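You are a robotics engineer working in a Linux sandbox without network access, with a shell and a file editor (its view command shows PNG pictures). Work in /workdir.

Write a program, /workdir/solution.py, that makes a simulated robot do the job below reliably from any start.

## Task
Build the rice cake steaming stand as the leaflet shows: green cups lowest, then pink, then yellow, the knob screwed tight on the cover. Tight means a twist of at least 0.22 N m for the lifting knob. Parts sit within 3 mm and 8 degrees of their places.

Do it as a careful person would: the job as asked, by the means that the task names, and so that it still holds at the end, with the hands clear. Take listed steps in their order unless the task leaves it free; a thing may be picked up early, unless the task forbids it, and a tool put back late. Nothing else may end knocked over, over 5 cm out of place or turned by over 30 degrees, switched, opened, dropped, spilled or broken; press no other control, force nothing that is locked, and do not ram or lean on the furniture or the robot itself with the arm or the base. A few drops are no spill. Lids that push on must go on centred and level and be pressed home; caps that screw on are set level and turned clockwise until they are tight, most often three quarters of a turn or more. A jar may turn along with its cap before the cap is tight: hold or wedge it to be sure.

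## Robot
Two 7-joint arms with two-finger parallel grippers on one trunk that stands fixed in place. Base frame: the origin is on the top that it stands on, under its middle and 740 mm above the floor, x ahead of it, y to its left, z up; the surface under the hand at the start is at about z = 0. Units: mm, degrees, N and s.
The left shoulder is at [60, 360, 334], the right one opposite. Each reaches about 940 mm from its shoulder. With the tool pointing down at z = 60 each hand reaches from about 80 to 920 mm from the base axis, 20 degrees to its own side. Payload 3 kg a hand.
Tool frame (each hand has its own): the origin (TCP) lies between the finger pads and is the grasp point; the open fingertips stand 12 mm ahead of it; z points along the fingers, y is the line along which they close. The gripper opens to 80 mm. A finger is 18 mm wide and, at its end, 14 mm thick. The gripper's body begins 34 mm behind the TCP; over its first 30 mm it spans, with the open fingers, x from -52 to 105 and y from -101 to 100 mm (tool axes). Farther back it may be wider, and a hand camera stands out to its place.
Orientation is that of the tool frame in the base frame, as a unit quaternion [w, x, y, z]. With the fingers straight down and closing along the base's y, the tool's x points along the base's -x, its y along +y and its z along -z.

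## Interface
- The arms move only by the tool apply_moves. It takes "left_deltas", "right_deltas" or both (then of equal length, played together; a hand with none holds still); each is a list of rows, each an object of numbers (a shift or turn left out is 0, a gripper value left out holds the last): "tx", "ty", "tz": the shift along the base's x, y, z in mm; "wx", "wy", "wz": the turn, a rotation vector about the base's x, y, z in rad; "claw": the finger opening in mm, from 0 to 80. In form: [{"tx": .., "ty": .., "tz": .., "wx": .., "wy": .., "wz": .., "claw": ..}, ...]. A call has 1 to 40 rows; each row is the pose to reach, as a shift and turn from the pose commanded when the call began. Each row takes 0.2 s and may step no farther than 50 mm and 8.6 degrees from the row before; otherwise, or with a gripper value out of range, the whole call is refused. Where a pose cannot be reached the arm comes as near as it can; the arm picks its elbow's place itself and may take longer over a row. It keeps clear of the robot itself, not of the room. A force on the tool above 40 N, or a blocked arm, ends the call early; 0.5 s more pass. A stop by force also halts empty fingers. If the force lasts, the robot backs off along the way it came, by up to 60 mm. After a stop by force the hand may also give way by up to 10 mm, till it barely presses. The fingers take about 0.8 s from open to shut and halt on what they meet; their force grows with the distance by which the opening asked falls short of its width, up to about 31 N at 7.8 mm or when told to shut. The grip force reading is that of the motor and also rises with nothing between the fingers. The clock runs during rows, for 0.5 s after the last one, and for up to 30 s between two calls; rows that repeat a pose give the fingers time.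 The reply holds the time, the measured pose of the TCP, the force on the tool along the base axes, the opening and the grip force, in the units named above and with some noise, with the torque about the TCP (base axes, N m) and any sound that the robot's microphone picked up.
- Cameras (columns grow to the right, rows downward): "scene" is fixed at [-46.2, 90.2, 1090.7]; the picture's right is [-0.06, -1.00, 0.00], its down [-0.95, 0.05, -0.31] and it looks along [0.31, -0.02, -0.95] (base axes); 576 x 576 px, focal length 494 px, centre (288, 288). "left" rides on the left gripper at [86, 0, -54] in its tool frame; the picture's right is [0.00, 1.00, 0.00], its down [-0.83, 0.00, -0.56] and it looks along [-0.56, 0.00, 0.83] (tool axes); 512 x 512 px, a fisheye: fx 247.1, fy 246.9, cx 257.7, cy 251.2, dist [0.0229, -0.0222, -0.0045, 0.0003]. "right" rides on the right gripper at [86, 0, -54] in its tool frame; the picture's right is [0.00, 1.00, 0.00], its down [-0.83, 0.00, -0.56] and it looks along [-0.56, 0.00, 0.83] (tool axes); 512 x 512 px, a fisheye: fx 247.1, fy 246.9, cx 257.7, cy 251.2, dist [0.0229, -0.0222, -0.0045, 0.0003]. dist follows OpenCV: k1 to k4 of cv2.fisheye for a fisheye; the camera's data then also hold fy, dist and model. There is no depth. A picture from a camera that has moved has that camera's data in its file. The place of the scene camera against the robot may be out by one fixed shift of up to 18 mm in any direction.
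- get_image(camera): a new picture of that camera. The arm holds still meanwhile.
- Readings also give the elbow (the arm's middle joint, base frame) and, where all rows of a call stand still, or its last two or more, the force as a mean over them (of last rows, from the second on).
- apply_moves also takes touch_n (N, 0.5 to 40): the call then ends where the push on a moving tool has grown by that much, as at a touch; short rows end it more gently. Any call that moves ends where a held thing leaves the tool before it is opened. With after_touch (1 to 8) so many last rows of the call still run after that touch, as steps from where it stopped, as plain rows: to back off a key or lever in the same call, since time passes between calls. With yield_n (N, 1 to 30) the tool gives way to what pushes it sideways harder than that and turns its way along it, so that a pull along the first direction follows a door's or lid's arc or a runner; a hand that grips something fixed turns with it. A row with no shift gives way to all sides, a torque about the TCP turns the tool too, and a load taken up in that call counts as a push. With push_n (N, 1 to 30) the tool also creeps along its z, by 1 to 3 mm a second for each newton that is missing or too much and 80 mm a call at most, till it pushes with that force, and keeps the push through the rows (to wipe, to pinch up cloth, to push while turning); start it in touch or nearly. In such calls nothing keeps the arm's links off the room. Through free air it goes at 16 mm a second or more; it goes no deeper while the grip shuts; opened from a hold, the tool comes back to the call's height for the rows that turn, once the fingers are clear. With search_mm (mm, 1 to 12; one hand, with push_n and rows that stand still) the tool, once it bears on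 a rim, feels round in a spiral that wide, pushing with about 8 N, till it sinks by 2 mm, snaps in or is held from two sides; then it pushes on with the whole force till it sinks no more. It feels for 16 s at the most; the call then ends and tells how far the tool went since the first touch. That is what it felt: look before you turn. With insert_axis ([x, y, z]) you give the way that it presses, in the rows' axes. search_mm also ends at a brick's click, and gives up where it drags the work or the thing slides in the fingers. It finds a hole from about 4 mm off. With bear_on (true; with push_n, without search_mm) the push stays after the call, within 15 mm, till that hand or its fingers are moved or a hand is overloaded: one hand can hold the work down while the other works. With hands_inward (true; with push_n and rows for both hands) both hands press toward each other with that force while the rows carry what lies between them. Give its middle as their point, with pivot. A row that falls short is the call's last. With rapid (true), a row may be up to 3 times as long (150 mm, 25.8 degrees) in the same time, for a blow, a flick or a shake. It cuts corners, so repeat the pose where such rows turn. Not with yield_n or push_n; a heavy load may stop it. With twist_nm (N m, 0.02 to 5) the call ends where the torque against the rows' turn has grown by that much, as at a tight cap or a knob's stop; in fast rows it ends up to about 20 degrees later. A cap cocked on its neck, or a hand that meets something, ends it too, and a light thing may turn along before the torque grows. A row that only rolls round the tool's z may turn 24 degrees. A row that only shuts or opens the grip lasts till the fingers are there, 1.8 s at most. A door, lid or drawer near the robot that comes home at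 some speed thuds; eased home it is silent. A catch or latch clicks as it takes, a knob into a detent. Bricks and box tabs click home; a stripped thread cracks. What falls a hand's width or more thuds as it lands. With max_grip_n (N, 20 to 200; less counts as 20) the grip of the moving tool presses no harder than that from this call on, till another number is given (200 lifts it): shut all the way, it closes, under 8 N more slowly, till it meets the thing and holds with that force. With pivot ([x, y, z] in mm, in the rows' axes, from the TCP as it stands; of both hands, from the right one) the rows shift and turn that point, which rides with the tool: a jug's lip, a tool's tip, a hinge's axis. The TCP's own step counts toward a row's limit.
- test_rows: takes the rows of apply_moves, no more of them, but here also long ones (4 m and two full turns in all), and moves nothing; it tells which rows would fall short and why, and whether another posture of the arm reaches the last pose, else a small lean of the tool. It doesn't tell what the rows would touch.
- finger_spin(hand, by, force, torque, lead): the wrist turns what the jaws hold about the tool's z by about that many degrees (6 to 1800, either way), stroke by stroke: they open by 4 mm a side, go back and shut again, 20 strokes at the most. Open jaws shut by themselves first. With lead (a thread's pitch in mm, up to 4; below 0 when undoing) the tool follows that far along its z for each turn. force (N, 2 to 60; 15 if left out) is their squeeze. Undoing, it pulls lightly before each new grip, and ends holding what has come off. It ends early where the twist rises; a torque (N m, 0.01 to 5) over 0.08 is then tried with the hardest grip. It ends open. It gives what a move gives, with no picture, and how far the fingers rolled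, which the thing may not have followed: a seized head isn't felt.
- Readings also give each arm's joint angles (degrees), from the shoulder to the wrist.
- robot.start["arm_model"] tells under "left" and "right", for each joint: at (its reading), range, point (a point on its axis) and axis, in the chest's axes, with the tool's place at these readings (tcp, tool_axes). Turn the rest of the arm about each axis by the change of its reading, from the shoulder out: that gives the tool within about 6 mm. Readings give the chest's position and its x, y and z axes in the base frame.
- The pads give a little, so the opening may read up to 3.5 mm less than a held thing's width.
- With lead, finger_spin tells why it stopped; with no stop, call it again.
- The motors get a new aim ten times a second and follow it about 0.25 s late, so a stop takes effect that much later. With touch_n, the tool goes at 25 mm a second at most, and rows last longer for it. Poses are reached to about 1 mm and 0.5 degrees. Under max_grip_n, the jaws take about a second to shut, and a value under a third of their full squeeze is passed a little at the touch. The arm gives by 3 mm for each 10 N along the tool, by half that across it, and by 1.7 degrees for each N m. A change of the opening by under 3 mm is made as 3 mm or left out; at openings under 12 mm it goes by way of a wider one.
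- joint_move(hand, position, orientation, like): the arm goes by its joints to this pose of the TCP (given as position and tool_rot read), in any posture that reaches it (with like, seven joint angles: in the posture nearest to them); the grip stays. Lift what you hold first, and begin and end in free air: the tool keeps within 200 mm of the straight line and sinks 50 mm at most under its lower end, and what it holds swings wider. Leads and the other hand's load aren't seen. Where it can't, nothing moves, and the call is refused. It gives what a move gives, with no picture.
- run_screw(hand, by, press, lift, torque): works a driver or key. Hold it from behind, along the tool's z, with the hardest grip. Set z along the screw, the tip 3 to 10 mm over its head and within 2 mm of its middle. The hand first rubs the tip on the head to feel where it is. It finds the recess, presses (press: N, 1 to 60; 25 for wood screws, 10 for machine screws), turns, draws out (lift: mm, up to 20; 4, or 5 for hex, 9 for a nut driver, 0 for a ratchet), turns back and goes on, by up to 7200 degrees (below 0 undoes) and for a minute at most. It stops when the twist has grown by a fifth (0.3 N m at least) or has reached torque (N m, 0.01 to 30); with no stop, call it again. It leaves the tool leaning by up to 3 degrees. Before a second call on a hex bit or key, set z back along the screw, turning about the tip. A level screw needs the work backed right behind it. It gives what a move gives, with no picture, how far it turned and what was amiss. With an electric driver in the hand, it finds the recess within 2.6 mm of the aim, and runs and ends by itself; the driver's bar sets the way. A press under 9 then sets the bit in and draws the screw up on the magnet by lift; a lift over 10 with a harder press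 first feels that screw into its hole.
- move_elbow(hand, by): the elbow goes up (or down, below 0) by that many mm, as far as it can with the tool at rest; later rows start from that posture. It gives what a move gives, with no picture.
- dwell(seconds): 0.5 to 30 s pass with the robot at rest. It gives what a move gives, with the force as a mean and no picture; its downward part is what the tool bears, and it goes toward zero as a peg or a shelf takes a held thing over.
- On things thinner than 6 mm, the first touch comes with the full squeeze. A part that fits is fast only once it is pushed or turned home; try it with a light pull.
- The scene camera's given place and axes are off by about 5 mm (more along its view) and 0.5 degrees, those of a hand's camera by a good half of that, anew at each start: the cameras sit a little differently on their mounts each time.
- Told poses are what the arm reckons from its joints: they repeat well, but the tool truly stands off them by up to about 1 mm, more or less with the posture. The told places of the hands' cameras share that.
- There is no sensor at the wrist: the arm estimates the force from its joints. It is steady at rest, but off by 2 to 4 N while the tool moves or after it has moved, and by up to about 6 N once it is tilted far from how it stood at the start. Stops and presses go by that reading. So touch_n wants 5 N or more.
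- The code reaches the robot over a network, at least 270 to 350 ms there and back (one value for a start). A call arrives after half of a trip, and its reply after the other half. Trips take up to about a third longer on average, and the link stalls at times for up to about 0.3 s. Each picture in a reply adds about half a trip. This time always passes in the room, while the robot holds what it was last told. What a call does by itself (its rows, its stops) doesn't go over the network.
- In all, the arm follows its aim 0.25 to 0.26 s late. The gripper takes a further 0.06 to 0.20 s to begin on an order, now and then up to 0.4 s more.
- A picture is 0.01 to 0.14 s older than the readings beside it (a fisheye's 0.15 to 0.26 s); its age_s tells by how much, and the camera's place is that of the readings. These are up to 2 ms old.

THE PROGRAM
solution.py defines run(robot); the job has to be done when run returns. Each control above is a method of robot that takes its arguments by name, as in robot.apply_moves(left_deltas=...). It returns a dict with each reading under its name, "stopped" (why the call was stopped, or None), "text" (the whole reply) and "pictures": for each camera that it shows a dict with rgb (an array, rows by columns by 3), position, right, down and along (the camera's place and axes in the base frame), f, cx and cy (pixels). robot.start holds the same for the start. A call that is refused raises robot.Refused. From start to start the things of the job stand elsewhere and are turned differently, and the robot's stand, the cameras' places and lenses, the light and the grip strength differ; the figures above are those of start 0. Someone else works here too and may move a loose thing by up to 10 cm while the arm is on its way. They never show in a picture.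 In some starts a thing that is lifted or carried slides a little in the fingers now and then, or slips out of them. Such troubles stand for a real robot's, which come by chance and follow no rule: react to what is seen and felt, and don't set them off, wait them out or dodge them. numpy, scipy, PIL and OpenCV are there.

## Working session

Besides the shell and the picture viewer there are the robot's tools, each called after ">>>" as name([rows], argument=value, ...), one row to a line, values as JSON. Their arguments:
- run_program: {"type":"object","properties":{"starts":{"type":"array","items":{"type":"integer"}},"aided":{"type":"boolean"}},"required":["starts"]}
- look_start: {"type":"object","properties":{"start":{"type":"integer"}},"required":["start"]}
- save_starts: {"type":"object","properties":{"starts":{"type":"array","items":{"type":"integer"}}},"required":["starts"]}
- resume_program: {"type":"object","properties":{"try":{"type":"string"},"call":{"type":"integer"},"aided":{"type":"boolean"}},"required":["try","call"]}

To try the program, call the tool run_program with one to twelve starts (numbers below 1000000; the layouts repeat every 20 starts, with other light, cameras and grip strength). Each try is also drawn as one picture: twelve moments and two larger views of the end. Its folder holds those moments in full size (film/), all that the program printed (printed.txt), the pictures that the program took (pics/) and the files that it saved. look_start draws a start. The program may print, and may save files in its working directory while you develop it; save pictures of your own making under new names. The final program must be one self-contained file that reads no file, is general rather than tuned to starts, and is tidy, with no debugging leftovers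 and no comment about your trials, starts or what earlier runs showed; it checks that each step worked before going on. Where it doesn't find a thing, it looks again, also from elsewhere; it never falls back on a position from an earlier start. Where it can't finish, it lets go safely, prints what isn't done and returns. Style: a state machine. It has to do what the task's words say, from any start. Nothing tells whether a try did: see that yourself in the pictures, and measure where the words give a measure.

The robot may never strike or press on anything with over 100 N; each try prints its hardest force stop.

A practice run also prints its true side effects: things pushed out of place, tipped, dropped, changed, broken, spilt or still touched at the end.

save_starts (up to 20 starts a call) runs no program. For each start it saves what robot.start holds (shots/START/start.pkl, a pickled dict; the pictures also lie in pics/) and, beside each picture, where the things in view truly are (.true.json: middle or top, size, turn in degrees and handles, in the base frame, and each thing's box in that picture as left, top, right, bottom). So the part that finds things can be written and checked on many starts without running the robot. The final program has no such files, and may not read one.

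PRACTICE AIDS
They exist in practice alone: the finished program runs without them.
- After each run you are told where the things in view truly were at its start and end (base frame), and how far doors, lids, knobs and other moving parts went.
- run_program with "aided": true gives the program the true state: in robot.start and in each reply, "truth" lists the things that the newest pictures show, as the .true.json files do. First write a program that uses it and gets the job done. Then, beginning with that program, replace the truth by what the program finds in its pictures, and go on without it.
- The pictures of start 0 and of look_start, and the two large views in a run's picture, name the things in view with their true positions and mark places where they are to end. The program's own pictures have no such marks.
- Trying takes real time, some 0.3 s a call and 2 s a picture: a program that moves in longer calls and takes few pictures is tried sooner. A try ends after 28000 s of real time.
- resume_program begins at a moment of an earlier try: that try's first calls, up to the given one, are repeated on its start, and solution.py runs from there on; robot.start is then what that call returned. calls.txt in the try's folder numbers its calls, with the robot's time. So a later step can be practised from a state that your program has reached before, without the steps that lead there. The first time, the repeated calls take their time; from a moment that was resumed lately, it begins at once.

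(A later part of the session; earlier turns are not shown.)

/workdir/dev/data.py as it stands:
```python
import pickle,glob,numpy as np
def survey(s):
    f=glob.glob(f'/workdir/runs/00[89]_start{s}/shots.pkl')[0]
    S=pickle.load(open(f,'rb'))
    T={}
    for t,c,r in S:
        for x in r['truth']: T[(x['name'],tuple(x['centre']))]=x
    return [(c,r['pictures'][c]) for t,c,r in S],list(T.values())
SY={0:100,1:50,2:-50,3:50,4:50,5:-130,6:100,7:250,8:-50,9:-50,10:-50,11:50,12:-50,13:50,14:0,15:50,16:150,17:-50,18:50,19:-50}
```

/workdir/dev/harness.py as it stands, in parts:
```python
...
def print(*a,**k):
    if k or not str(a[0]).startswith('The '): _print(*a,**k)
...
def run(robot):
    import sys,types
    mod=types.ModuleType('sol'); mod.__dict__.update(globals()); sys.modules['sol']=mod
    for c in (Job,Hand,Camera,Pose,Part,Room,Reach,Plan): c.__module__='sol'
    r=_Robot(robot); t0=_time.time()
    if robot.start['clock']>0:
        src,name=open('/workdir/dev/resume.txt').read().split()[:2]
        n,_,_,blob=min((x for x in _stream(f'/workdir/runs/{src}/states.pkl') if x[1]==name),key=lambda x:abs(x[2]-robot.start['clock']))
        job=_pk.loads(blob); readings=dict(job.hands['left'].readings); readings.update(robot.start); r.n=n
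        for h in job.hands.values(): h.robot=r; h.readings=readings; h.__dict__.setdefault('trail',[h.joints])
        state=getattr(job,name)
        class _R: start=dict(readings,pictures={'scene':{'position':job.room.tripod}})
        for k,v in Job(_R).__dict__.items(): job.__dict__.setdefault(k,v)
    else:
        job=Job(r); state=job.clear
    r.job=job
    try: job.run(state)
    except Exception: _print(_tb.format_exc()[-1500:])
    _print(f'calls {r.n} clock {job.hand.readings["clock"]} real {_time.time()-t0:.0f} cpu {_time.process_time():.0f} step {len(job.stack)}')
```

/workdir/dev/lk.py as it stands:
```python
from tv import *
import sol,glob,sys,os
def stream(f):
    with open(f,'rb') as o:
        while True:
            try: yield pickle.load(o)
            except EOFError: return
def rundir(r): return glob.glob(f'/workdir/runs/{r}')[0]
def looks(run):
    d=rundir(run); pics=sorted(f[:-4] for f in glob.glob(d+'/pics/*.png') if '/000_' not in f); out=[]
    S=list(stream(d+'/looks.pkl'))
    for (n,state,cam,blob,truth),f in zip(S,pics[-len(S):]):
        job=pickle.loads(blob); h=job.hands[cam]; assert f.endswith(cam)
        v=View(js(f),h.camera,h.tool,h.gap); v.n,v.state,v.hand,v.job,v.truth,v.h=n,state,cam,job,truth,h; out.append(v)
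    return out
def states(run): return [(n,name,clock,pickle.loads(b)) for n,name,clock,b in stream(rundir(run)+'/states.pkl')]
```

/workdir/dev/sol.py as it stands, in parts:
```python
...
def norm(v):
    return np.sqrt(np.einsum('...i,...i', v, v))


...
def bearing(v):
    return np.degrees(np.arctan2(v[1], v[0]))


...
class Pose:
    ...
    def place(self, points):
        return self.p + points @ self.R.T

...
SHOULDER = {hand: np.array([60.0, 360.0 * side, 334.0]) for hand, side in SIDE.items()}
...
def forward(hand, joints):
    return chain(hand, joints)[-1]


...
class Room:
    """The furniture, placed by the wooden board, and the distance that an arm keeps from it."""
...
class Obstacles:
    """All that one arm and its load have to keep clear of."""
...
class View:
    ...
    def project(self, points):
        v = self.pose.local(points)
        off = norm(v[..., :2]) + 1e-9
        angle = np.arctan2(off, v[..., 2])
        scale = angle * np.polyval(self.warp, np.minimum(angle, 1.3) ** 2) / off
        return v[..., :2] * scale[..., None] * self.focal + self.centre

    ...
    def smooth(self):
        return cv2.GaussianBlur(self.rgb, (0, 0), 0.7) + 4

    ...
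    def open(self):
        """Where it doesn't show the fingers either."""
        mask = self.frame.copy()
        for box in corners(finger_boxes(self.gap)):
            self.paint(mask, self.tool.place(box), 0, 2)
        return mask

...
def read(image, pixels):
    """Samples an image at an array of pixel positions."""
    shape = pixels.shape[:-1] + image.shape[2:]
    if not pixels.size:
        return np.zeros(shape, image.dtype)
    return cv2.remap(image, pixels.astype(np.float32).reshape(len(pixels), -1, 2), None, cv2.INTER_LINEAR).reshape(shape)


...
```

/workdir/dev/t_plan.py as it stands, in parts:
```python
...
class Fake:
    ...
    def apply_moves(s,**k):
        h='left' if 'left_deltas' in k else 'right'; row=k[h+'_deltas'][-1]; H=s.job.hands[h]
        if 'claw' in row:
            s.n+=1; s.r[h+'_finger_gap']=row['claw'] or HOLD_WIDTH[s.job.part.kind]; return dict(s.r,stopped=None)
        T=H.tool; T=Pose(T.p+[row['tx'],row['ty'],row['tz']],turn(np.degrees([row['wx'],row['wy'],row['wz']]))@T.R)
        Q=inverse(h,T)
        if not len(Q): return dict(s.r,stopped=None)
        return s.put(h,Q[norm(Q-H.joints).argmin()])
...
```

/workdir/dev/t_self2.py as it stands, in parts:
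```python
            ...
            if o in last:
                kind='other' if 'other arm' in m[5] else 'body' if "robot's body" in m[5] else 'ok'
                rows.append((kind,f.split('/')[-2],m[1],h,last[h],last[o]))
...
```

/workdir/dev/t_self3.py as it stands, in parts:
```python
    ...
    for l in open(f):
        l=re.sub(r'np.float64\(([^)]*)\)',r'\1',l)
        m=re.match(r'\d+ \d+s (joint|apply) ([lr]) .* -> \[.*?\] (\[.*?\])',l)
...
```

```bash
cd /workdir/dev; cat > /tmp/t_body.py <<'E'
import re,glob,sys
sys.path.insert(0,'/workdir/dev')
from sol import *
rows=[]
room=Room((374,50),np.array([-46,90,1090]))
def surface(boxes,sp=8):
    out=[]
    for lo,hi in boxes:
        g=np.stack(np.meshgrid(*[np.linspace(a,b,2+int((b-a)/sp)) for a,b in zip(lo,hi)]),-1).reshape(-1,3)
        out.append(g[((g==lo)|(g==hi)).any(1)])
    return np.concatenate(out)
for f in sorted(glob.glob('/workdir/runs/0[12]*/log.txt')):
    for l in open(f):
        if '->' in l and ' apply ' in l:
            l=re.sub(r'np.float64\(([^)]*)\)',r'\1',l)
            m=re.search(r' ([lr]) .*-> (\[[^\]]*\]) (\[[^\]]*\]) g ([0-9.]+)',l)
            if not m or 'claw' in l: continue
            h='left' if m[1]=='l' else 'right'; p=eval(m[2]); q=np.array(eval(m[3]),float); g=float(m[4])
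            if min(norm(np.array(p)[:2]-s[:2]) for s in SHOULDER.values())>220: continue
            tool=Pose(*forward(h,q)); tool=Pose(np.array(p),tool.R)
            o=Obstacles(room,[],'left' if h=='right' else 'right',np.array([70,0,0,130,0,60,0.]),g)
            hull=tool.place(o.hull); c,r=o.columns
            D=cdist(hull,c)-r; i,j=np.unravel_index(D.argmin(),D.shape)
            S=surface(o.boxes); P=tool.place(S); D2=cdist(P,c)-r; i2,j2=np.unravel_index(D2.argmin(),D2.shape)
            if D2.min()<14: print('FAIL' if "robot's body" in l else 'ok  ',f.split('/')[-2],l.split()[0],h[0],p,'gap %.0f'%D.min(),'surf %.0f'%D2.min(),'at',np.round(S[i2]),'z',round(P[i2,2]),'r',round(norm(P[i2,:2]-c[j2,:2])), 'dir',round(bearing(P[i2]-c[j2])))
E
python3 /tmp/t_body.py | cut -c1-250
```

```text
ok   011_start0 149 l [236.0, 471.9, 51.0] gap 9 surf 9 at [ -31.  103. -126.] z 177 r 101 dir 33
ok   011_start0 151 l [236.7, 472.7, 110.4] gap 10 surf 10 at [-31. 103. -69.] z 180 r 102 dir 32
ok   011_start19 165 l [256.1, 379.4, 49.0] gap 11 surf 10 at [ -31. -103. -105.] z 151 r 101 dir 27
ok   011_start19 167 l [255.2, 380.7, 122.8] gap 3 surf 3 at [ -31. -103.  -62.] z 182 r 95 dir 23
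ok   011_start19 542 r [248.3, -350.7, 39.7] gap 7 surf 7 at [-31. 103. -62.] z 110 r 92 dir -13
ok   011_start19 544 r [247.2, -351.7, 102.2] gap -1 surf -1 at [-31. 103. -62.] z 171 r 91 dir -14
ok   011_start2 121 r [209.7, -480.2, 27.3] gap 6 surf 5 at [-31. 103. -76.] z 110 r 91 dir -47
ok   011_start2 123 r [207.9, -480.1, 102.1] gap -3 surf -3 at [-31. 103. -62.] z 171 r 89 dir -46
ok   013_start14 342 l [192.7, -333.4, 108.7] gap 12 surf 12 at [-53.  22. -43.] z 171 r 104 dir 3
ok   013_start14 346 l [193.7, -332.8, 108.0] gap 13 surf 13 at [-53.  22. -43.] z 170 r 104 dir 3
ok   013_start15 164 l [187.1, -359.3, 101.2] gap 6 surf 6 at [-53. -22. -43.] z 163 r 97 dir 11
FAIL 013_start15 166 l [186.8, -359.2, 90.0] gap 7 surf 7 at [-53. -15. -43.] z 152 r 97 dir 7
ok   013_start15 217 l [185.7, -361.4, 108.1] gap 9 surf 9 at [-53. -15. -43.] z 172 r 100 dir 6
FAIL 013_start15 219 l [186.1, -359.9, 85.2] gap 11 surf 11 at [-53. -15. -43.] z 149 r 101 dir 6
ok   013_start15 220 l [185.8, -359.9, 88.8] gap 10 surf 10 at [-53. -15. -43.] z 153 r 100 dir 6
ok   013_start15 313 l [186.1, -359.3, 107.7] gap 9 surf 9 at [-53. -15. -43.] z 171 r 100 dir 7
ok   024_start0 284 l [235.3, 471.8, 49.7] gap 17 surf 13 at [   0.  103. -126.] z 174 r 105 dir 40
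ok   024_start0 286 l [236.5, 471.9, 109.9] gap 15 surf 13 at [ -8. 103. -69.] z 177 r 105 dir 37
ok   024_start3 363 l [195.1, -354.5, 25.9] gap 12 surf 11 at [104.   0. -46.] z 134 r 99 dir 2
ok   024_start3 365 l [195.6, -354.0, 101.6] gap 6 surf 5 at [104.   0. -46.] z 208 r 97 dir 3
ok   024_start4 341 l [250.1, 441.7, 50.0] gap 13 surf 10 at [  -8.  103. -126.] z 173 r 102 dir 31
ok   024_start4 343 l [249.8, 441.2, 110.0] gap 11 surf 9 at [  -8.  103. -112.] z 218 r 101 dir 31
ok   024_start5 195 l [174.8, -274.4, 30.5] gap 12 surf 12 at [104. -14. -46.] z 135 r 100 dir 46
ok   024_start5 197 l [176.7, -275.1, 104.3] gap 8 surf 8 at [104. -14. -46.] z 208 r 99 dir 45
ok   027_start10 150 r [246.9, -450.6, 41.8] gap 13 surf 13 at [ -31.  103. -126.] z 170 r 104 dir -33
ok   027_start10 152 r [246.8, -446.6, 101.9] gap 10 surf 9 at [ -31.  103. -119.] z 223 r 101 dir -29
ok   027_start11 377 l [199.6, -366.0, 88.6] gap 10 surf 10 at [-31. -95. -62.] z 158 r 101 dir 40
ok   027_start11 399 l [199.6, -367.6, 101.3] gap 13 surf 13 at [-53. -22. -43.] z 163 r 104 dir -2
ok   027_start14 281 l [193.3, -332.0, 101.5] gap 13 surf 13 at [-53.  22. -43.] z 163 r 104 dir 4
FAIL 027_start15 157 l [187.6, -359.3, 46.2] gap 4 surf 4 at [104.  14. -46.] z 155 r 95 dir 6
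ok   027_start15 158 l [187.3, -359.1, 88.5] gap 3 surf 3 at [104.  14. -46.] z 198 r 95 dir 7
FAIL 027_start15 183 l [186.4, -356.7, 97.1] gap 5 surf 5 at [-53. -15. -43.] z 154 r 95 dir 15
ok   027_start15 184 l [186.4, -356.3, 99.4] gap 4 surf 4 at [-53. -15. -43.] z 156 r 95 dir 15
ok   027_start15 215 r [186.6, -358.7, 107.6] gap 3 surf 3 at [104.  14. -46.] z 217 r 94 dir 7
FAIL 027_start15 217 r [186.4, -359.3, 46.6] gap 4 surf 4 at [104.  14. -46.] z 156 r 95 dir 6
ok   027_start15 218 r [186.1, -359.7, 88.6] gap 1 surf 1 at [104.  14. -46.] z 198 r 93 dir 6
FAIL 027_start15 242 r [186.8, -360.5, 47.1] gap 4 surf 4 at [104.  14. -46.] z 156 r 94 dir 6
ok   027_start15 243 r [186.2, -360.4, 89.0] gap -0 surf -0 at [104.  14. -46.] z 198 r 92 dir 6
FAIL 027_start15 267 l [187.1, -358.8, 46.3] gap 3 surf 3 at [104.  14. -46.] z 155 r 94 dir 7
ok   027_start15 268 l [187.5, -359.1, 88.8] gap 2 surf 2 at [104.  14. -46.] z 198 r 94 dir 7
ok   027_start15 297 r [186.8, -362.1, 30.3] gap 10 surf 10 at [104.  14. -46.] z 141 r 99 dir -8
ok   027_start15 299 r [187.3, -362.9, 107.4] gap 7 surf 7 at [104.  14. -46.] z 217 r 99 dir -9
ok   027_start15 445 l [237.7, 443.5, 50.2] gap 13 surf 13 at [ 31. 103. -76.] z 131 r 101 dir 42
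ok   027_start15 447 l [237.9, 444.7, 110.0] gap 7 surf 7 at [ 31. 103. -62.] z 175 r 99 dir 41
ok   027_start16 146 l [236.1, -292.6, 101.6] gap 12 surf 12 at [ 31. 103. -62.] z 181 r 104 dir 39
ok   027_start17 384 l [194.5, -373.1, 108.8] gap 9 surf 9 at [104.  14. -46.] z 218 r 101 dir -2
ok   027_start18 274 l [251.1, 454.8, 49.6] gap 10 surf 10 at [ -31.  103. -126.] z 167 r 101 dir 39
ok   027_start18 276 l [251.4, 455.0, 111.0] gap 11 surf 11 at [ -31.  103. -119.] z 223 r 103 dir 38
ok   027_start19 243 r [255.2, 381.0, 121.9] gap 13 surf 13 at [-31. 103. -62.] z 190 r 104 dir -13
```

```bash
cd /workdir/dev; for s in 13 18 12; do echo == $s; W=230 ./lg 027_start$s | awk '/^--- screw/{p=1} /^--- straddle/{p=0} p' | grep -v " joint \|look\|cpu\|  | " | sed -E "s/stopped in row ([0-9]+) \(\w+ hand\): the force on the tool changed.*/STOP\1/; s/'//g; s/\[[-0-9]+,[-0-9]+,[-0-9]+,[-0-9]+,[-0-9]+,[-0-9]+,[-0-9]+\]//" | cut -c1-200 | head -${N:-34}; done
```

```text
== 13
--- screw @419 step 17
420 760s apply l {tx: -44.92,ty: 76.7,tz: -0.51,wx: 0.02,wy: 0.01,wz: 0.01} -> [306.9,49.7,233.4]  g 31.9 F [1.4,-0.9,1.8] T -0.06
421 763s apply l {wz: 1.4} -> [307.1,49.4,233.6]  g 31.9 F [-0.2,0.2,0.3] T 0.07
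422 764s apply l {tx: 1.54,ty: -1.01,tz: -5.41} -> [308.9,48.1,228.1]  g 31.9 F [0.1,0.2,3.0] T 0.12
423 765s apply l {tx: -0.26,ty: 0.29,tz: -6.91} -> [308.7,49.0,221.7]  g 31.9 F [1.4,-0.8,2.0] T -0.05
424 768s apply l {tx: -0.06,ty: -0.61,tz: -8.51} -> [308.8,48.4,218.4]  g 31.9 F [0.6,-0.9,2.3] T 0.03 STOP8
425 770s apply l {wz: -4.19} -> [307.3,48.1,217.6]  g 32.1 F [0.2,-2.2,-2.6] T 0.19 stops so far: 1,the hardest at 40 N stopped in row 9 (left hand): the force on the tool passed its limit at 40 N (th
--- release @425 step 17
426 772s apply l {claw: 48.0} -> [307.4,48.2,218.4]  g 48.2 F [-1.7,0.8,-1.4] T 0.04 stops so far: 1,the hardest at 40 N
427 772s apply l {tx: -0.1,ty: -0.1,tz: 24.2,wz: -0.01} -> [307.3,48.3,242.2]  g 48.2 F [-0.4,-0.4,-1.4] T 0.06 stops so far: 1,the hardest at 40 N
    mark[find_placed] 0.82 knob [306.1,48.8,196.3] t0.5 y-29.4
    knob [306.1,48.8,193.5] t0.0 y-29.4
--- choose @428 step 18
== 18
--- screw @524 step 17
525 984s apply l {tx: -44.36,ty: 78.37,tz: -1.26,wz: 0.02} -> [306.1,49.5,233.0]  g 32.3 F [0.4,-1.0,-0.3] T -0.18
526 986s apply l {wz: 1.1} -> [306.1,49.8,232.7]  g 32.3 F [0.7,1.7,0.7] T -0.2
527 987s apply l {tx: -0.68,ty: -0.07,tz: -5.96} -> [305.9,49.7,226.6]  g 32.3 F [0.6,0.1,1.8] T -0.21
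528 988s apply l {tx: -0.48,ty: 0.03,tz: -6.86,wz: -0.01} -> [304.2,48.9,220.2]  g 32.3 F [1.6,0.8,1.9] T -0.08
529 991s apply l {tx: 1.22,ty: 0.83,tz: -8.46} -> [304.9,49.7,215.7]  g 32.3 F [-0.5,0.2,2.3] T -0.05 STOP9
530 1000s apply l {wz: -4.19} -> [304.9,49.7,215.7]  g 32.3 F [-2.7,1.7,4.3] T -0.09
--- release @530 step 17
531 1001s apply l {claw: 48.0} -> [305.1,50.0,215.5]  g 48.3 F [-0.4,-0.2,0.6] T -0.08
532 1002s apply l {tx: -0.2,ty: -0.3,tz: 25.2} -> [305.5,49.2,240.4]  g 48.3 F [0.5,0.5,0.0] T -0.12
    mark[find_placed] 0.19 knob [305.7,49.6,192.9] t1.5 y31.0
!!! setback the part does not sit in its place
    cover [305.8,49.9,167.6] t0.1 y0.1
--- recover @533 step 17
534 1005s apply l {claw: 62.3} -> [305.3,49.0,240.4]  g 62.4 F [1.1,0.4,0.4] T -0.13
--- survey @534 step 17
    mark[find_placed] 0.00 knob [305.0,49.7,194.9] t0.4 y1.0
--- choose @547 step 17
--- inspect @547 step 17
    knob [278.9,64.8,188.3] t93.0 y21.1
--- choose @554 step 17
--- approach @554 step 17
555 1050s apply l {claw: 48.0} -> [277.7,77.0,275.0]  g 48.3 F [-0.4,1.4,0.6] T -0.03
    mark[approach] 0.77 knob [278.9,64.3,189.0] t93.9 y20.1
    knob [278.9,64.3,189.0] t93.9 y20.1
--- grasp @557 step 17
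558 1056s apply l {tx: 0.44,ty: -0.8,tz: -43.99,wx: -0.01,wy: -0.01,wz: -0.01} -> [272.6,82.3,191.0]  g 48.3 F [0.4,-0.6,1.7] T -0.07
559 1058s apply l {claw: 0.0} -> [272.6,82.3,191.1]  g 32.5 F [1.1,-0.7,1.9] T -0.07
560 1059s apply l {tx: -0.87,ty: 0.93,tz: 44.15,wx: 0.01,wy: 0.01,wz: 0.02} -> [271.5,83.3,235.4]  g 32.5 F [0.5,1.2,-1.1] T -0.22
--- carry @560 step 17
    load knob [-19.2,-0.0,0.4] t80.9 y-0.0 rod base [305.1,49.1,14.0] t0.0 y1.0 top cover [305.3,49.4,167.4] t0.1 y0.1
--- put_aside @560 step 17
564 1068s apply l {tz: -60.81} -> [443.1,218.3,34.0]  g 32.5 F [0.7,1.5,1.5] T 0.14
565 1070s apply l {claw: 48.0} -> [443.1,218.4,34.0]  g 48.5 F [1.1,1.3,0.4] T 0.13
== 12
--- screw @377 step 17
378 660s apply r {tx: -45.51,ty: -78.72,tz: -1.1,wx: -0.01,wz: 0.02} -> [305.8,-50.0,233.7]  g 32.3 F [2.0,1.1,-1.9] T -0.01 head pan,tilt: [-0.1,61.3]
379 665s apply r {wz: 2.69} -> [305.5,-49.0,233.8]  g 32.3 F [-0.8,-0.4,-0.2] T -0.01 head pan,tilt: [-0.1,61.3]
380 666s apply r {tx: 0.79,ty: -0.4,tz: -6.5} -> [306.4,-49.7,227.3]  g 32.3 F [0.2,-0.9,0.4] T 0.09 head pan,tilt: [-0.1,61.3]
381 667s apply r {tx: -0.11,ty: 0.3,tz: -7.0} -> [306.6,-49.7,220.7]  g 32.3 F [0.3,-1.0,0.3] T 0.05 head pan,tilt: [-0.1,61.3]
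382 668s apply r {tx: -0.31,ty: 0.3,tz: -8.4,wx: 0.01} -> [306.3,-49.1,218.1]  g 32.3 F [0.2,-1.2,0.7] T 0.03 head pan,tilt: [-0.1,61.3] stopped in row 4 (right hand): the force on the tool chan
383 677s apply r {wz: -4.19} -> [305.1,-49.2,217.0]  g 32.3 F [-2.8,-3.8,5.8] T -0.1 head pan,tilt: [-0.1,61.3]
--- release @383 step 17
384 679s apply r {claw: 48.0} -> [304.9,-49.4,216.9]  g 48.2 F [2.1,0.8,-0.2] T -0.11 head pan,tilt: [-0.1,61.3]
385 680s apply r {tx: 0.2,ty: 0.2,tz: 25.1} -> [305.6,-49.0,239.6]  g 48.2 F [1.5,-0.3,-0.9] T -0.03 head pan,tilt: [-0.1,61.3]
    mark[find_placed] 0.83 knob [305.1,-50.0,196.4] t0.5 y1.6
    knob [305.1,-50.0,193.5] t0.0 y1.6
--- choose @386 step 18
```

```bash
cd /workdir/dev; cat > /tmp/t_sc.py <<'E'
import re,glob,sys
sys.path.insert(0,'/workdir/dev')
from lk import *
import numpy as np
for f in sorted(glob.glob('/workdir/runs/02[4-9]*/log.txt')+glob.glob('/workdir/runs/03*/log.txt')):
    L=[re.sub(r'np.float64\(([^)]*)\)',r'\1',l) for l in open(f)]
    for i,l in enumerate(L):
        if l.startswith('--- screw'):
            load=[x for x in L[max(0,i-4):i] if 'load knob' in x]
            out=[]
            for x in L[i+1:i+14]:
                m=re.search(r'^(\d+) .* apply . (\{.*\}) -> (\[[^\]]*\])',x)
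                if m: out.append((m[2],eval(m[3])))
                if 'mark[' in x: mk=x.strip()[18:]; break
            k=[j for j,o in enumerate(out) if "'wz': -4.19" in o[0] or "'wz': -4" in o[0]]
            if not k: print(f,'no turn'); continue
            k=k[0]
            print(f.split('/')[-2],load[-1].strip()[10:].split(' top')[0].replace(', ',',') if load else '','| touch',out[k-1][1],'turned',out[k][1],'open',out[k+1][1][2],mk[:36])
E
python3 /tmp/t_sc.py | sed 's/, /,/g; s/rod base//; s/t0.0 //' | cut -c1-230
```

```text
024_start0 [0.9,0.4,21.2] t179.8 y-17.4  [305.5,102.0,14.0] y-0.5 | touch [304.2,102.1,218.0] turned [305.7,101.7,217.2] open 217.1 0.82 knob [305.0,102.6,195.1] t0.1
024_start2 [-0.5,-0.1,20.3] t179.2 y-33.6  [304.6,-50.3,14.0] y0.7 | touch [304.9,-50.2,217.6] turned [305.3,-50.7,215.7] open 215.6 0.83 knob [303.8,-49.8,196.1] t0.4
024_start5 [-1.0,-0.5,21.1] t179.4 y37.6  [304.6,-150.3,14.0] y-1.0 | touch [303.5,-150.0,217.1] turned [305.8,-151.8,216.3] open 216.2 0.83 knob [304.3,-151.0,195.4] t0.
024_start6 [-0.6,-0.3,20.3] t179.3 y12.5  [304.8,100.3,14.0] y-0.4 | touch [305.4,100.1,216.6] turned [304.8,100.3,216.1] open 216.0 0.85 knob [304.0,100.2,195.8] t0.1
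027_start10 [-0.3,-0.2,20.6] t179.0 y-20.4  [305.0,-50.3,14.0] y1.5 | touch [305.2,-50.5,216.5] turned [305.1,-50.1,215.9] open 214.5 0.83 knob [304.2,-50.4,195.6] t1.0
027_start11 [-0.4,-0.2,20.6] t179.3 y13.7  [304.6,50.2,14.0] y2.2 | touch [304.6,50.2,217.6] turned [305.8,48.8,215.9] open 215.8 0.83 knob [304.8,49.7,195.3] t0.4 
027_start12 [-0.6,-0.4,19.8] t179.4 y12.8  [305.7,-49.3,14.0] y1.6 | touch [306.3,-49.1,218.1] turned [305.1,-49.2,217.0] open 216.9 0.83 knob [305.1,-50.0,196.4] t0.5
027_start13 [-0.0,1.3,20.7] t179.2 y42.2  [307.9,49.6,14.0] y0.7 | touch [308.8,48.4,218.4] turned [307.3,48.1,217.6] open 218.4 0.82 knob [306.1,48.8,196.3] t0.5 
027_start14 [-0.7,-0.1,21.8] t179.5 y13.7  [304.2,0.4,14.0] y0.5 | touch [303.4,0.3,217.3] turned [305.8,-0.1,216.5] open 216.5 0.73 knob [304.4,1.2,195.3] t1.0 y
027_start15 [-0.3,1.0,21.0] t178.5 y19.8  [306.4,50.6,14.0] y0.2 | touch [306.2,50.5,218.2] turned [306.2,50.0,216.6] open 216.3 0.81 knob [306.0,50.5,195.5] t0.5 
027_start16 [0.2,-0.7,21.0] t179.7 y33.2  [305.0,150.9,14.0] y0.9 | touch [305.9,150.2,216.4] turned [305.8,150.4,215.9] open 215.8 0.83 knob [304.9,150.3,195.1] t0.8
027_start18 [-0.1,-0.2,19.2] t179.8 y1.7  [305.6,49.6,14.0] y1.0 | touch [304.9,49.7,215.7] turned [304.9,49.7,215.7] open 215.5 0.19 knob [305.7,49.6,192.9] t1.5 
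027_start18 [-0.0,-0.2,20.4] t179.8 y19.2  [305.6,50.3,14.0] y0.5 | touch [305.9,50.5,217.4] turned [305.0,50.6,216.1] open 216.0 0.83 knob [304.8,50.3,195.7] t0.4 
027_start19 [-0.6,0.1,20.4] t179.4 y21.6  [305.0,-49.7,14.0] y3.5 | touch [305.9,-49.9,216.9] turned [305.0,-49.4,216.1] open 216.0 0.88 knob [303.9,-49.7,195.9] t0.2
```

```bash
cd /workdir/dev; cat > /tmp/t.py <<'E'
import sys; sys.path.insert(0,'/workdir/dev')
from lk import *
from tv import *
V=looks('027_start18')
for v in V:
    if 515<=v.n<=560:
        t=[x for x in (v.truth or []) if 'knob' in x['name'] or 'cover' in x['name']]
        print(v.n,v.state,[(x['name'],x.get('centre'),x.get('tilt')) for x in t])
ims=[cv2.resize(v.rgb if hasattr(v,'rgb') else v.smooth.astype('uint8'),(512,512)) for v in V if v.n in(524,533)]
cv2.imwrite('/tmp/a.png',np.hstack(ims)[...,::-1])
E
python3 /tmp/t.py; W=230 ./lg 027_start18 | awk '/^51[0-9] /,/^525 /' | cut -c1-200
```

```text
517 approach [('drip cover', [305.0, 50.0, 179.0], 0)]
524 carry [('drip cover', [305.0, 50.0, 179.0], 0)]
533 release [('drip cover', [305.0, 50.0, 179.0], 0)]
538 survey [('drip cover', [305.0, 50.0, 179.0], 0)]
540 survey [('drip cover', [305.0, 50.0, 179.0], 0)]
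543 survey [('drip cover', [305.0, 50.0, 179.0], 0)]
545 survey [('drip cover', [305.0, 50.0, 179.0], 0)]
547 survey [('drip cover', [305.0, 50.0, 179.0], 0)]
551 inspect [('drip cover', [305.0, 50.0, 179.0], 0)]
554 inspect [('drip cover', [305.0, 50.0, 179.0], 0)]
557 approach [('drip cover', [305.0, 50.0, 179.0], 0)]
510 955s joint r [8,6,26,149,-18,31,-39] -> [410.7,-131.1,115.2] [4,6,29,149,-18,32,-38] g 43.5 F [0.3,-0.1,0.1] T -0.08
511 look right
    knob [422.9,-125.1,21.1] t48.2 y38.9
--- choose @511 step 17
--- approach @511 step 17
512 959s joint r [2,-18,-9,145,-24,52,-6] -> [487.2,-451.5,293.2] [1,-18,-8,145,-24,52,-6] g 43.5 F [1.8,-0.1,0.0] T -0.07
513 961s joint r [0,-41,-47,140,-30,73,26] -> [289.3,-688.1,359.2] [1,-42,-47,140,-31,74,26] g 43.5 F [0.7,-0.3,-0.7] T 0.07
514 962s apply l {'claw': 48.0} -> [196.8,736.0,359.3] [-13,-43,-48,140,-32,74,27] g 48.3 F [1.2,2.0,1.6] T -0.27
515 965s joint l [11,1,-5,122,-53,78,-2] -> [578.0,457.1,347.7] [12,1,-7,122,-54,78,-2] g 48.3 F [1.0,0.5,-0.1] T 0.0
516 968s joint l [34,45,38,103,-75,81,-31] -> [410.0,-133.5,94.3] [34,45,38,103,-75,81,-31] g 48.3 F [0.0,-1.9,1.9] T -0.02
517 look left
    mark[approach] 0.75 knob [420.6,-126.9,21.7] t47.6 y38.2
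    knob [420.6,-126.9,21.7] t47.6 y38.2
--- grasp @517 step 17
518 972s apply l {'tx': -2.25,'ty': -2.14,'tz': -58.42,'wy': 0.01,'wz': -0.02} -> [407.6,-135.6,35.7] [37,52,35,101,-79,78,-28] g 48.3 F [-0.6,0.5,2.3] T -0.23
519 974s apply l {'claw': 0.0} -> [407.7,-135.6,35.7] [37,52,35,101,-79,78,-28] g 32.3 F [-0.7,0.4,2.3] T -0.23
520 975s apply l {'tx': 2.31,'ty': 1.51,'tz': 58.7,'wx': 0.01,'wy': -0.01,'wz': 0.01} -> [409.8,-134.2,95.0] [34,45,38,103,-75,82,-31] g 32.3 F [-0.6,1.1,0.0] T -0.28
--- carry @520 step 17
521 978s joint l [45,31,14,104,-39,73,-24] -> [438.9,-73.8,140.1] [45,31,14,105,-40,72,-24] g 32.3 F [0.6,0.1,-1.0] T -0.16
522 979s joint l [57,18,-11,106,-3,64,-16] -> [483.6,-68.8,254.9] [55,17,-9,106,-4,63,-16] g 32.3 F [0.6,1.1,-2.5] T -0.16
523 982s joint l [90,-4,-37,138,-3,45,-5] -> [350.0,-28.6,234.0] [92,-4,-39,138,-3,45,-5] g 32.3 F [0.5,-2.2,0.4] T -0.13
524 look left
    load knob [-0.1,-0.2,19.2] t179.8 y1.7 rod base [305.6,49.6,14.0] t0.0 y1.0 top cover [305.8,49.9,167.6] t0.1 y0.1
--- screw @524 step 17
525 984s apply l {'tx': -44.36,'ty': 78.37,'tz': -1.26,'wz': 0.02} -> [306.1,49.5,233.0] [85,-21,-35,154,-17,45,5] g 32.3 F [0.4,-1.0,-0.3] T -0.18[ WARN:0@2.006] global loadsave.cpp:1063 imwrite_ Unsupported depth image for selected encoder is fallbacked to CV_8U.
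```

```bash
cd /workdir/dev; cat > /tmp/t.py <<'E'
import sys; sys.path.insert(0,'/workdir/dev')
from lk import *
from tv import *
V=looks('027_start18')
ims=[]
for v in V:
    if v.n in(524,533):
        h=v.job.hands[v.hand] if isinstance(v.hand,str) else v.hand
        im=np.clip(v.smooth,0,255).astype('uint8')
        c=v.project(v.tool.p+np.array([0,0,-25.])).astype(int)
        im=im[max(0,c[1]-110):c[1]+110,c[0]-110:c[0]+110]
        ims.append(cv2.resize(im,(560,560),interpolation=cv2.INTER_CUBIC))
cv2.imwrite('/tmp/a.png',np.hstack(ims)[...,::-1])
E
python3 /tmp/t.py; ls ../runs/027_start18/ | head; grep -n "^53[0-3]\b" ../runs/027_start18/calls.txt | cut -c1-200
```

```text
calls.txt
film
film.png
log.txt
looks.pkl
pics
printed.txt
solution.py
states.pkl
530:530 999.7 s apply_moves
531:531 1001.4 s apply_moves
532:532 1002.5 s apply_moves
533:533 1003.0 s get_image
```

View /tmp/a.png

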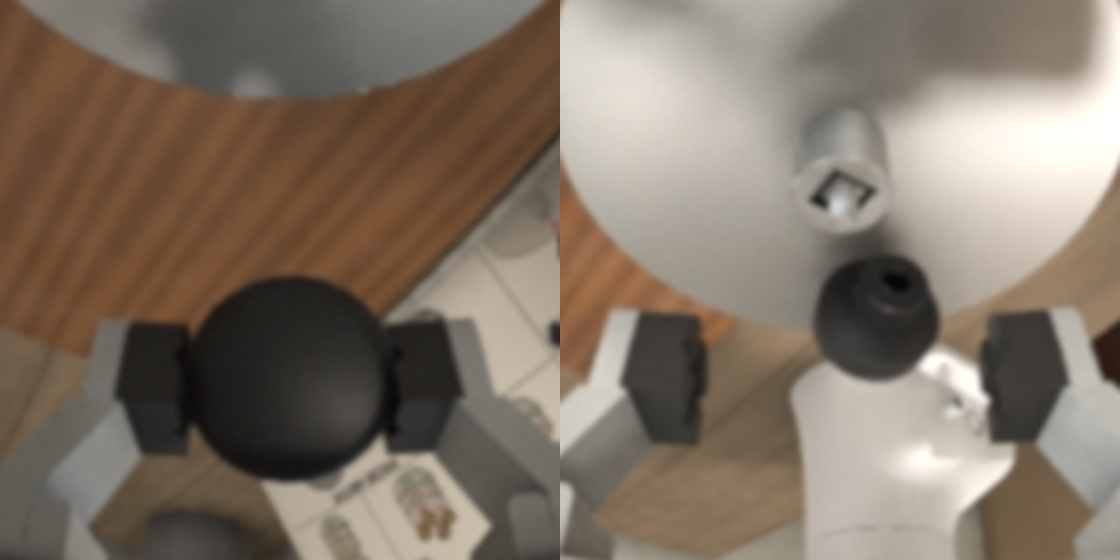

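```bash
cd /workdir; cat > solution.py <<'E'
def run(robot):
    h='left' if robot.start['left_finger_gap']<40 else 'right'
    def show(t,r): print(t,r[h+'_position'],r[h+'_wrist_force'],r['stopped'] if 'stopped' in r else '')
    show('start',robot.start)
    show('dwell',robot.dwell(seconds=0.5))
    for k in range(5):
        show('up',robot.apply_moves(**{h+'_deltas':[{'tz':1},{'tz':2},{'tz':2},{'tz':2},{'tz':2}]}))
    for k in range(3):
        show('dn',robot.apply_moves(**{h+'_deltas':[{'tz':-1},{'tz':-2},{'tz':-2},{'tz':-2},{'tz':-2}]}))
E
cd dev; ./lg 027_start18 | grep -n "wz': -4.19" | cut -c1-100;  ./lg 027_start13 | grep  "wz': -4.19" | cut -c1-100
```

```text
860:530 1000s apply l {'wz': -4.19} -> [304.9,49.7,215.7] [104,-25,-55,154,-30,46,-163] g 32.3 F [-2
1032:645 1232s apply r {'wz': -4.19} -> [305.0,50.6,216.1] [27,-2,33,140,2,43,84] g 32.3 F [-2.9,-5.
425 770s apply l {'wz': -4.19} -> [307.3,48.1,217.6] [32,-16,20,154,8,42,25] g 32.1 F [0.2,-2.2,-2.6
```

>>> resume_program(try="027_start18", call=530)

```text
start 18: the program ran to its end; ended at 1014 s after 9 calls; force stops 0; side effects: ss knob is still touched; picture: runs/028_start18/film.png
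truly, at the start (base frame, mm): steaming tier middle [251.0, 456.0, 36.0], turned -28.0 degrees; green cake cup middle [444.0, -145.0, 29.0], turned 83.0 degrees; green cake cup middle [270.0, -105.0, 29.0], turned 135.0 degrees; green cake cup middle [369.0, -388.0, 16.0], turned 67.0 degrees; green cake cup middle [192.0, -71.0, 15.0], turned -177.0 degrees; steaming tier middle [496.0, 392.0, 36.0], turned -99.0 degrees; pink cake cup middle [442.0, -14.0, 29.0], turned 166.0 degrees; pink cake cup middle [198.0, -316.0, 16.0], turned 133.0 degrees; pink cake cup middle [370.0, -319.0, 29.0], turned -90.0 degrees; pink cake cup middle [366.0, -83.0, 29.0], turned 33.0 degrees; steaming tier middle [309.0, 266.0, 36.0], turned 179.0 degrees; yellow cake cup middle [188.0, 89.0, 15.0], turned -135.0 degrees; yellow cake cup middle [456.0, -385.0, 19.0], turned -112.0 degrees; yellow cake cup middle [468.0, -236.0, 29.0], turned 161.0 degrees; yellow cake cup middle [376.0, -164.0, 29.0], turned 153.0 degrees; drip cover middle [491.0, 181.0, 25.0], turned -108.0 degrees
truly, at the end (base frame, mm): steaming tier middle [305.0, 50.0, 146.0], turned 179.0 degrees; green cake cup middle [272.0, 15.0, 42.0], turned -21.0 degrees; steaming tier middle [305.0, 50.0, 102.0], turned -180.0 degrees; pink cake cup middle [339.0, 84.0, 86.0], turned -109.0 degrees; pink cake cup middle [270.0, 82.0, 86.0], turned -175.0 degrees; steaming tier middle [305.0, 50.0, 58.0], turned -179.0 degrees; yellow cake cup middle [340.0, 83.0, 130.0], turned 153.0 degrees; yellow cake cup middle [272.0, 86.0, 130.0], turned -94.0 degrees; drip cover middle [305.0, 49.0, 179.0], turned -90.0 degrees; lifting knob middle [305.0, 51.0, 211.0], turned -99.0 degrees; stand foot middle [305.0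, 50.0, 106.0], turned -90.0 degrees; steaming board middle [375.0, 50.0, 7.0], turned -90.0 degrees; snake plant middle [610.0, -690.0, 250.0], turned -60.0 degrees
start [305.0, 49.4, 217.4] [-0.2, 1.7, 4.2] None
dwell [305.0, 49.5, 217.3] [-1.0, 1.0, 3.7] None
up [305.4, 49.4, 218.3] [1.0, -0.7, -0.1] None
up [305.1, 49.8, 220.1] [0.5, 0.1, 1.4] None
up [305.6, 49.4, 221.8] [1.0, -0.4, 0.7] None
up [305.6, 49.6, 223.4] [1.1, 0.5, -1.2] None
up [305.7, 49.5, 225.9] [0.0, 0.8, -1.0] None
dn [305.5, 49.7, 224.1] [-0.3, 0.3, 0.1] None
dn [305.7, 49.6, 222.7] [0.2, -0.2, -0.3] None
dn [305.5, 48.7, 220.2] [0.7, 0.5, 0.7] None
```

```bash
cat /workdir/solution.py; ls /workdir/runs | tail -3
```

```text
def run(robot):
    h='left' if robot.start['left_finger_gap']<40 else 'right'
    def show(t,r): print(t,r[h+'_position'],r[h+'_wrist_force'],r['stopped'] if 'stopped' in r else '')
    show('start',robot.start)
    show('dwell',robot.dwell(seconds=0.5))
    for k in range(5):
        show('up',robot.apply_moves(**{h+'_deltas':[{'tz':1},{'tz':2},{'tz':2},{'tz':2},{'tz':2}]}))
    for k in range(3):
        show('dn',robot.apply_moves(**{h+'_deltas':[{'tz':-1},{'tz':-2},{'tz':-2},{'tz':-2},{'tz':-2}]}))
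027_start18
027_start19
028_start18
```

>>> resume_program(try="027_start12", call=383)

```text
start 12: the program ran to its end; ended at 693 s after 9 calls; force stops 0; side effects: ss knob is still touched; picture: runs/029_start12/film.png
truly, at the start (base frame, mm): steaming tier middle [242.0, 322.0, 36.0], turned 81.0 degrees; green cake cup middle [375.0, -371.0, 29.0], turned -47.0 degrees; green cake cup middle [186.0, -163.0, 15.0], turned 1.0 degrees; green cake cup middle [455.0, -290.0, 29.0], turned -142.0 degrees; green cake cup middle [193.0, -253.0, 15.0], turned -48.0 degrees; steaming tier middle [545.0, 310.0, 35.0], turned -129.0 degrees; pink cake cup middle [508.0, -154.0, 29.0], turned -14.0 degrees; pink cake cup middle [259.0, -169.0, 29.0], turned 87.0 degrees; pink cake cup middle [359.0, -456.0, 29.0], turned 127.0 degrees; pink cake cup middle [439.0, -196.0, 29.0], turned 121.0 degrees; steaming tier middle [224.0, 110.0, 36.0], turned 94.0 degrees; yellow cake cup middle [242.0, -382.0, 29.0], turned -53.0 degrees; yellow cake cup middle [485.0, -441.0, 29.0], turned 155.0 degrees; yellow cake cup middle [425.0, -115.0, 29.0], turned 128.0 degrees; yellow cake cup middle [460.0, -366.0, 29.0], turned 158.0 degrees; drip cover middle [457.0, 118.0, 25.0], turned -90.0 degrees
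truly, at the end (base frame, mm): steaming tier middle [305.0, -49.0, 146.0], turned 91.0 degrees; green cake cup middle [271.0, -16.0, 42.0], turned -10.0 degrees; green cake cup middle [338.0, -16.0, 42.0], turned 95.0 degrees; green cake cup middle [272.0, -83.0, 42.0], turned -30.0 degrees; green cake cup middle [340.0, -83.0, 42.0], turned -102.0 degrees; steaming tier middle [306.0, -50.0, 102.0], turned 179.0 degrees; pink cake cup middle [271.0, -15.0, 86.0], turned -90.0 degrees; pink cake cup middle [272.0, -83.0, 86.0], turned 72.0 degrees; pink cake cup middle [340.0, -15.0, 86.0], turned -159.0 degrees; pink cake cup middle [340.0, -83.0, 86.0], turned 15.0 degrees; steaming tier middle [306.0, -50.0, 58.0], turned 90.0 degrees; yellow cake cup middle [339.0, -15.0, 130.0], turned -59.0 degrees; yellow cake cup middle [270.0, -15.0, 130.0], turned 119.0 degrees; yellow cake cup middle [272.0, -84.0, 130.0], turned 16.0 degrees; yellow cake cup middle [339.0, -82.0, 130.0], turned 155.0 degrees; drip cover middle [306.0, -49.0, 179.0], turned -91.0 degrees
start [305.1, -49.1, 216.9] [-2.8, -3.8, 5.8] None
dwell [305.1, -49.0, 216.9] [-2.6, -3.6, 5.6] None
up [304.9, -49.2, 216.8] [-0.5, -1.3, 1.9] None
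up [305.1, -49.1, 216.9] [-0.8, -1.4, -4.4] None
up [304.9, -49.2, 216.8] [1.3, 0.9, -10.2] None
up [305.4, -49.1, 217.7] [2.1, 0.5, -17.8] None
up [305.5, -49.3, 218.7] [2.2, 0.5, -18.1] None
dn [305.4, -49.0, 217.0] [2.4, 0.8, -17.4] None
dn [305.2, -49.2, 216.9] [1.8, 0.5, -14.1] None
dn [304.9, -49.4, 216.8] [0.7, -0.6, -7.8] None
```

```bash
cd /workdir/dev; cat > /tmp/t.py <<'E'
import re,glob
for f in sorted(glob.glob('/workdir/runs/0[12]*/log.txt')):
    L=open(f).read().split('\n')
    for i,l in enumerate(L):
        m=re.search(r'mark\[approach\] ([0-9.]+) (.*)',l)
        if m and 0.1<float(m[1])<0.56:
            nx=[x for x in L[i+1:i+12] if x.startswith('!!!') or x.startswith('--- carry')]
            print(f.split('/')[-2],m[1],m[2][:60],'|',nx[0][:50] if nx else '')
E
python3 /tmp/t.py | tail -40
```

```text
013_start14 0.55 pink cup [486.8, -57.3, 24.1] t48.1 y-2.8 | --- carry @369 step 10
024_start3 0.37 knob [543.3, 46.1, 19.3] t98.3 y-0.8 | !!! setback the knob is not where it was
024_start3 0.35 knob [543.0, 45.4, 19.8] t98.7 y1.0 | !!! setback the knob is not where it was
024_start3 0.37 knob [543.6, 46.3, 19.7] t98.1 y-1.7 | !!! setback the knob is not where it was
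024_start3 0.37 knob [543.3, 45.8, 19.9] t99.4 y-0.1 | !!! setback the knob is not where it was
024_start3 0.38 knob [543.1, 45.2, 19.6] t99.2 y1.3 | !!! setback the knob is not where it was
024_start3 0.39 knob [543.0, 46.0, 19.1] t98.7 y-0.6 | !!! setback the knob is not where it was
024_start3 0.37 knob [543.4, 45.8, 19.2] t98.4 y0.9 | !!! setback the knob is not where it was
024_start3 0.36 knob [542.9, 46.1, 19.3] t98.4 y-0.5 | !!! setback the knob is not where it was
024_start3 0.36 knob [543.3, 46.6, 19.4] t98.2 y-1.0 | !!! setback the knob is not where it was
024_start3 0.40 knob [542.9, 45.2, 19.1] t98.5 y1.6 | !!! setback the knob is not where it was
024_start6 0.53 knob [539.8, 119.3, 10.0] t62.6 y-0.7 | --- carry @399 step 17
024_start6 0.54 knob [408.8, -83.5, 14.0] t0.0 y-0.3 | --- carry @419 step 17
027_start14 0.53 knob [444.6, 212.4, 14.0] t0.0 y-0.0 | --- carry @549 step 17
027_start18 0.28 tier [488.2, 379.9, 14.0] t0.0 y-8.2 | 
027_start18 0.28 tier [488.2, 379.8, 14.0] t0.0 y-8.2 | !!! setback the fingers missed the tier
```

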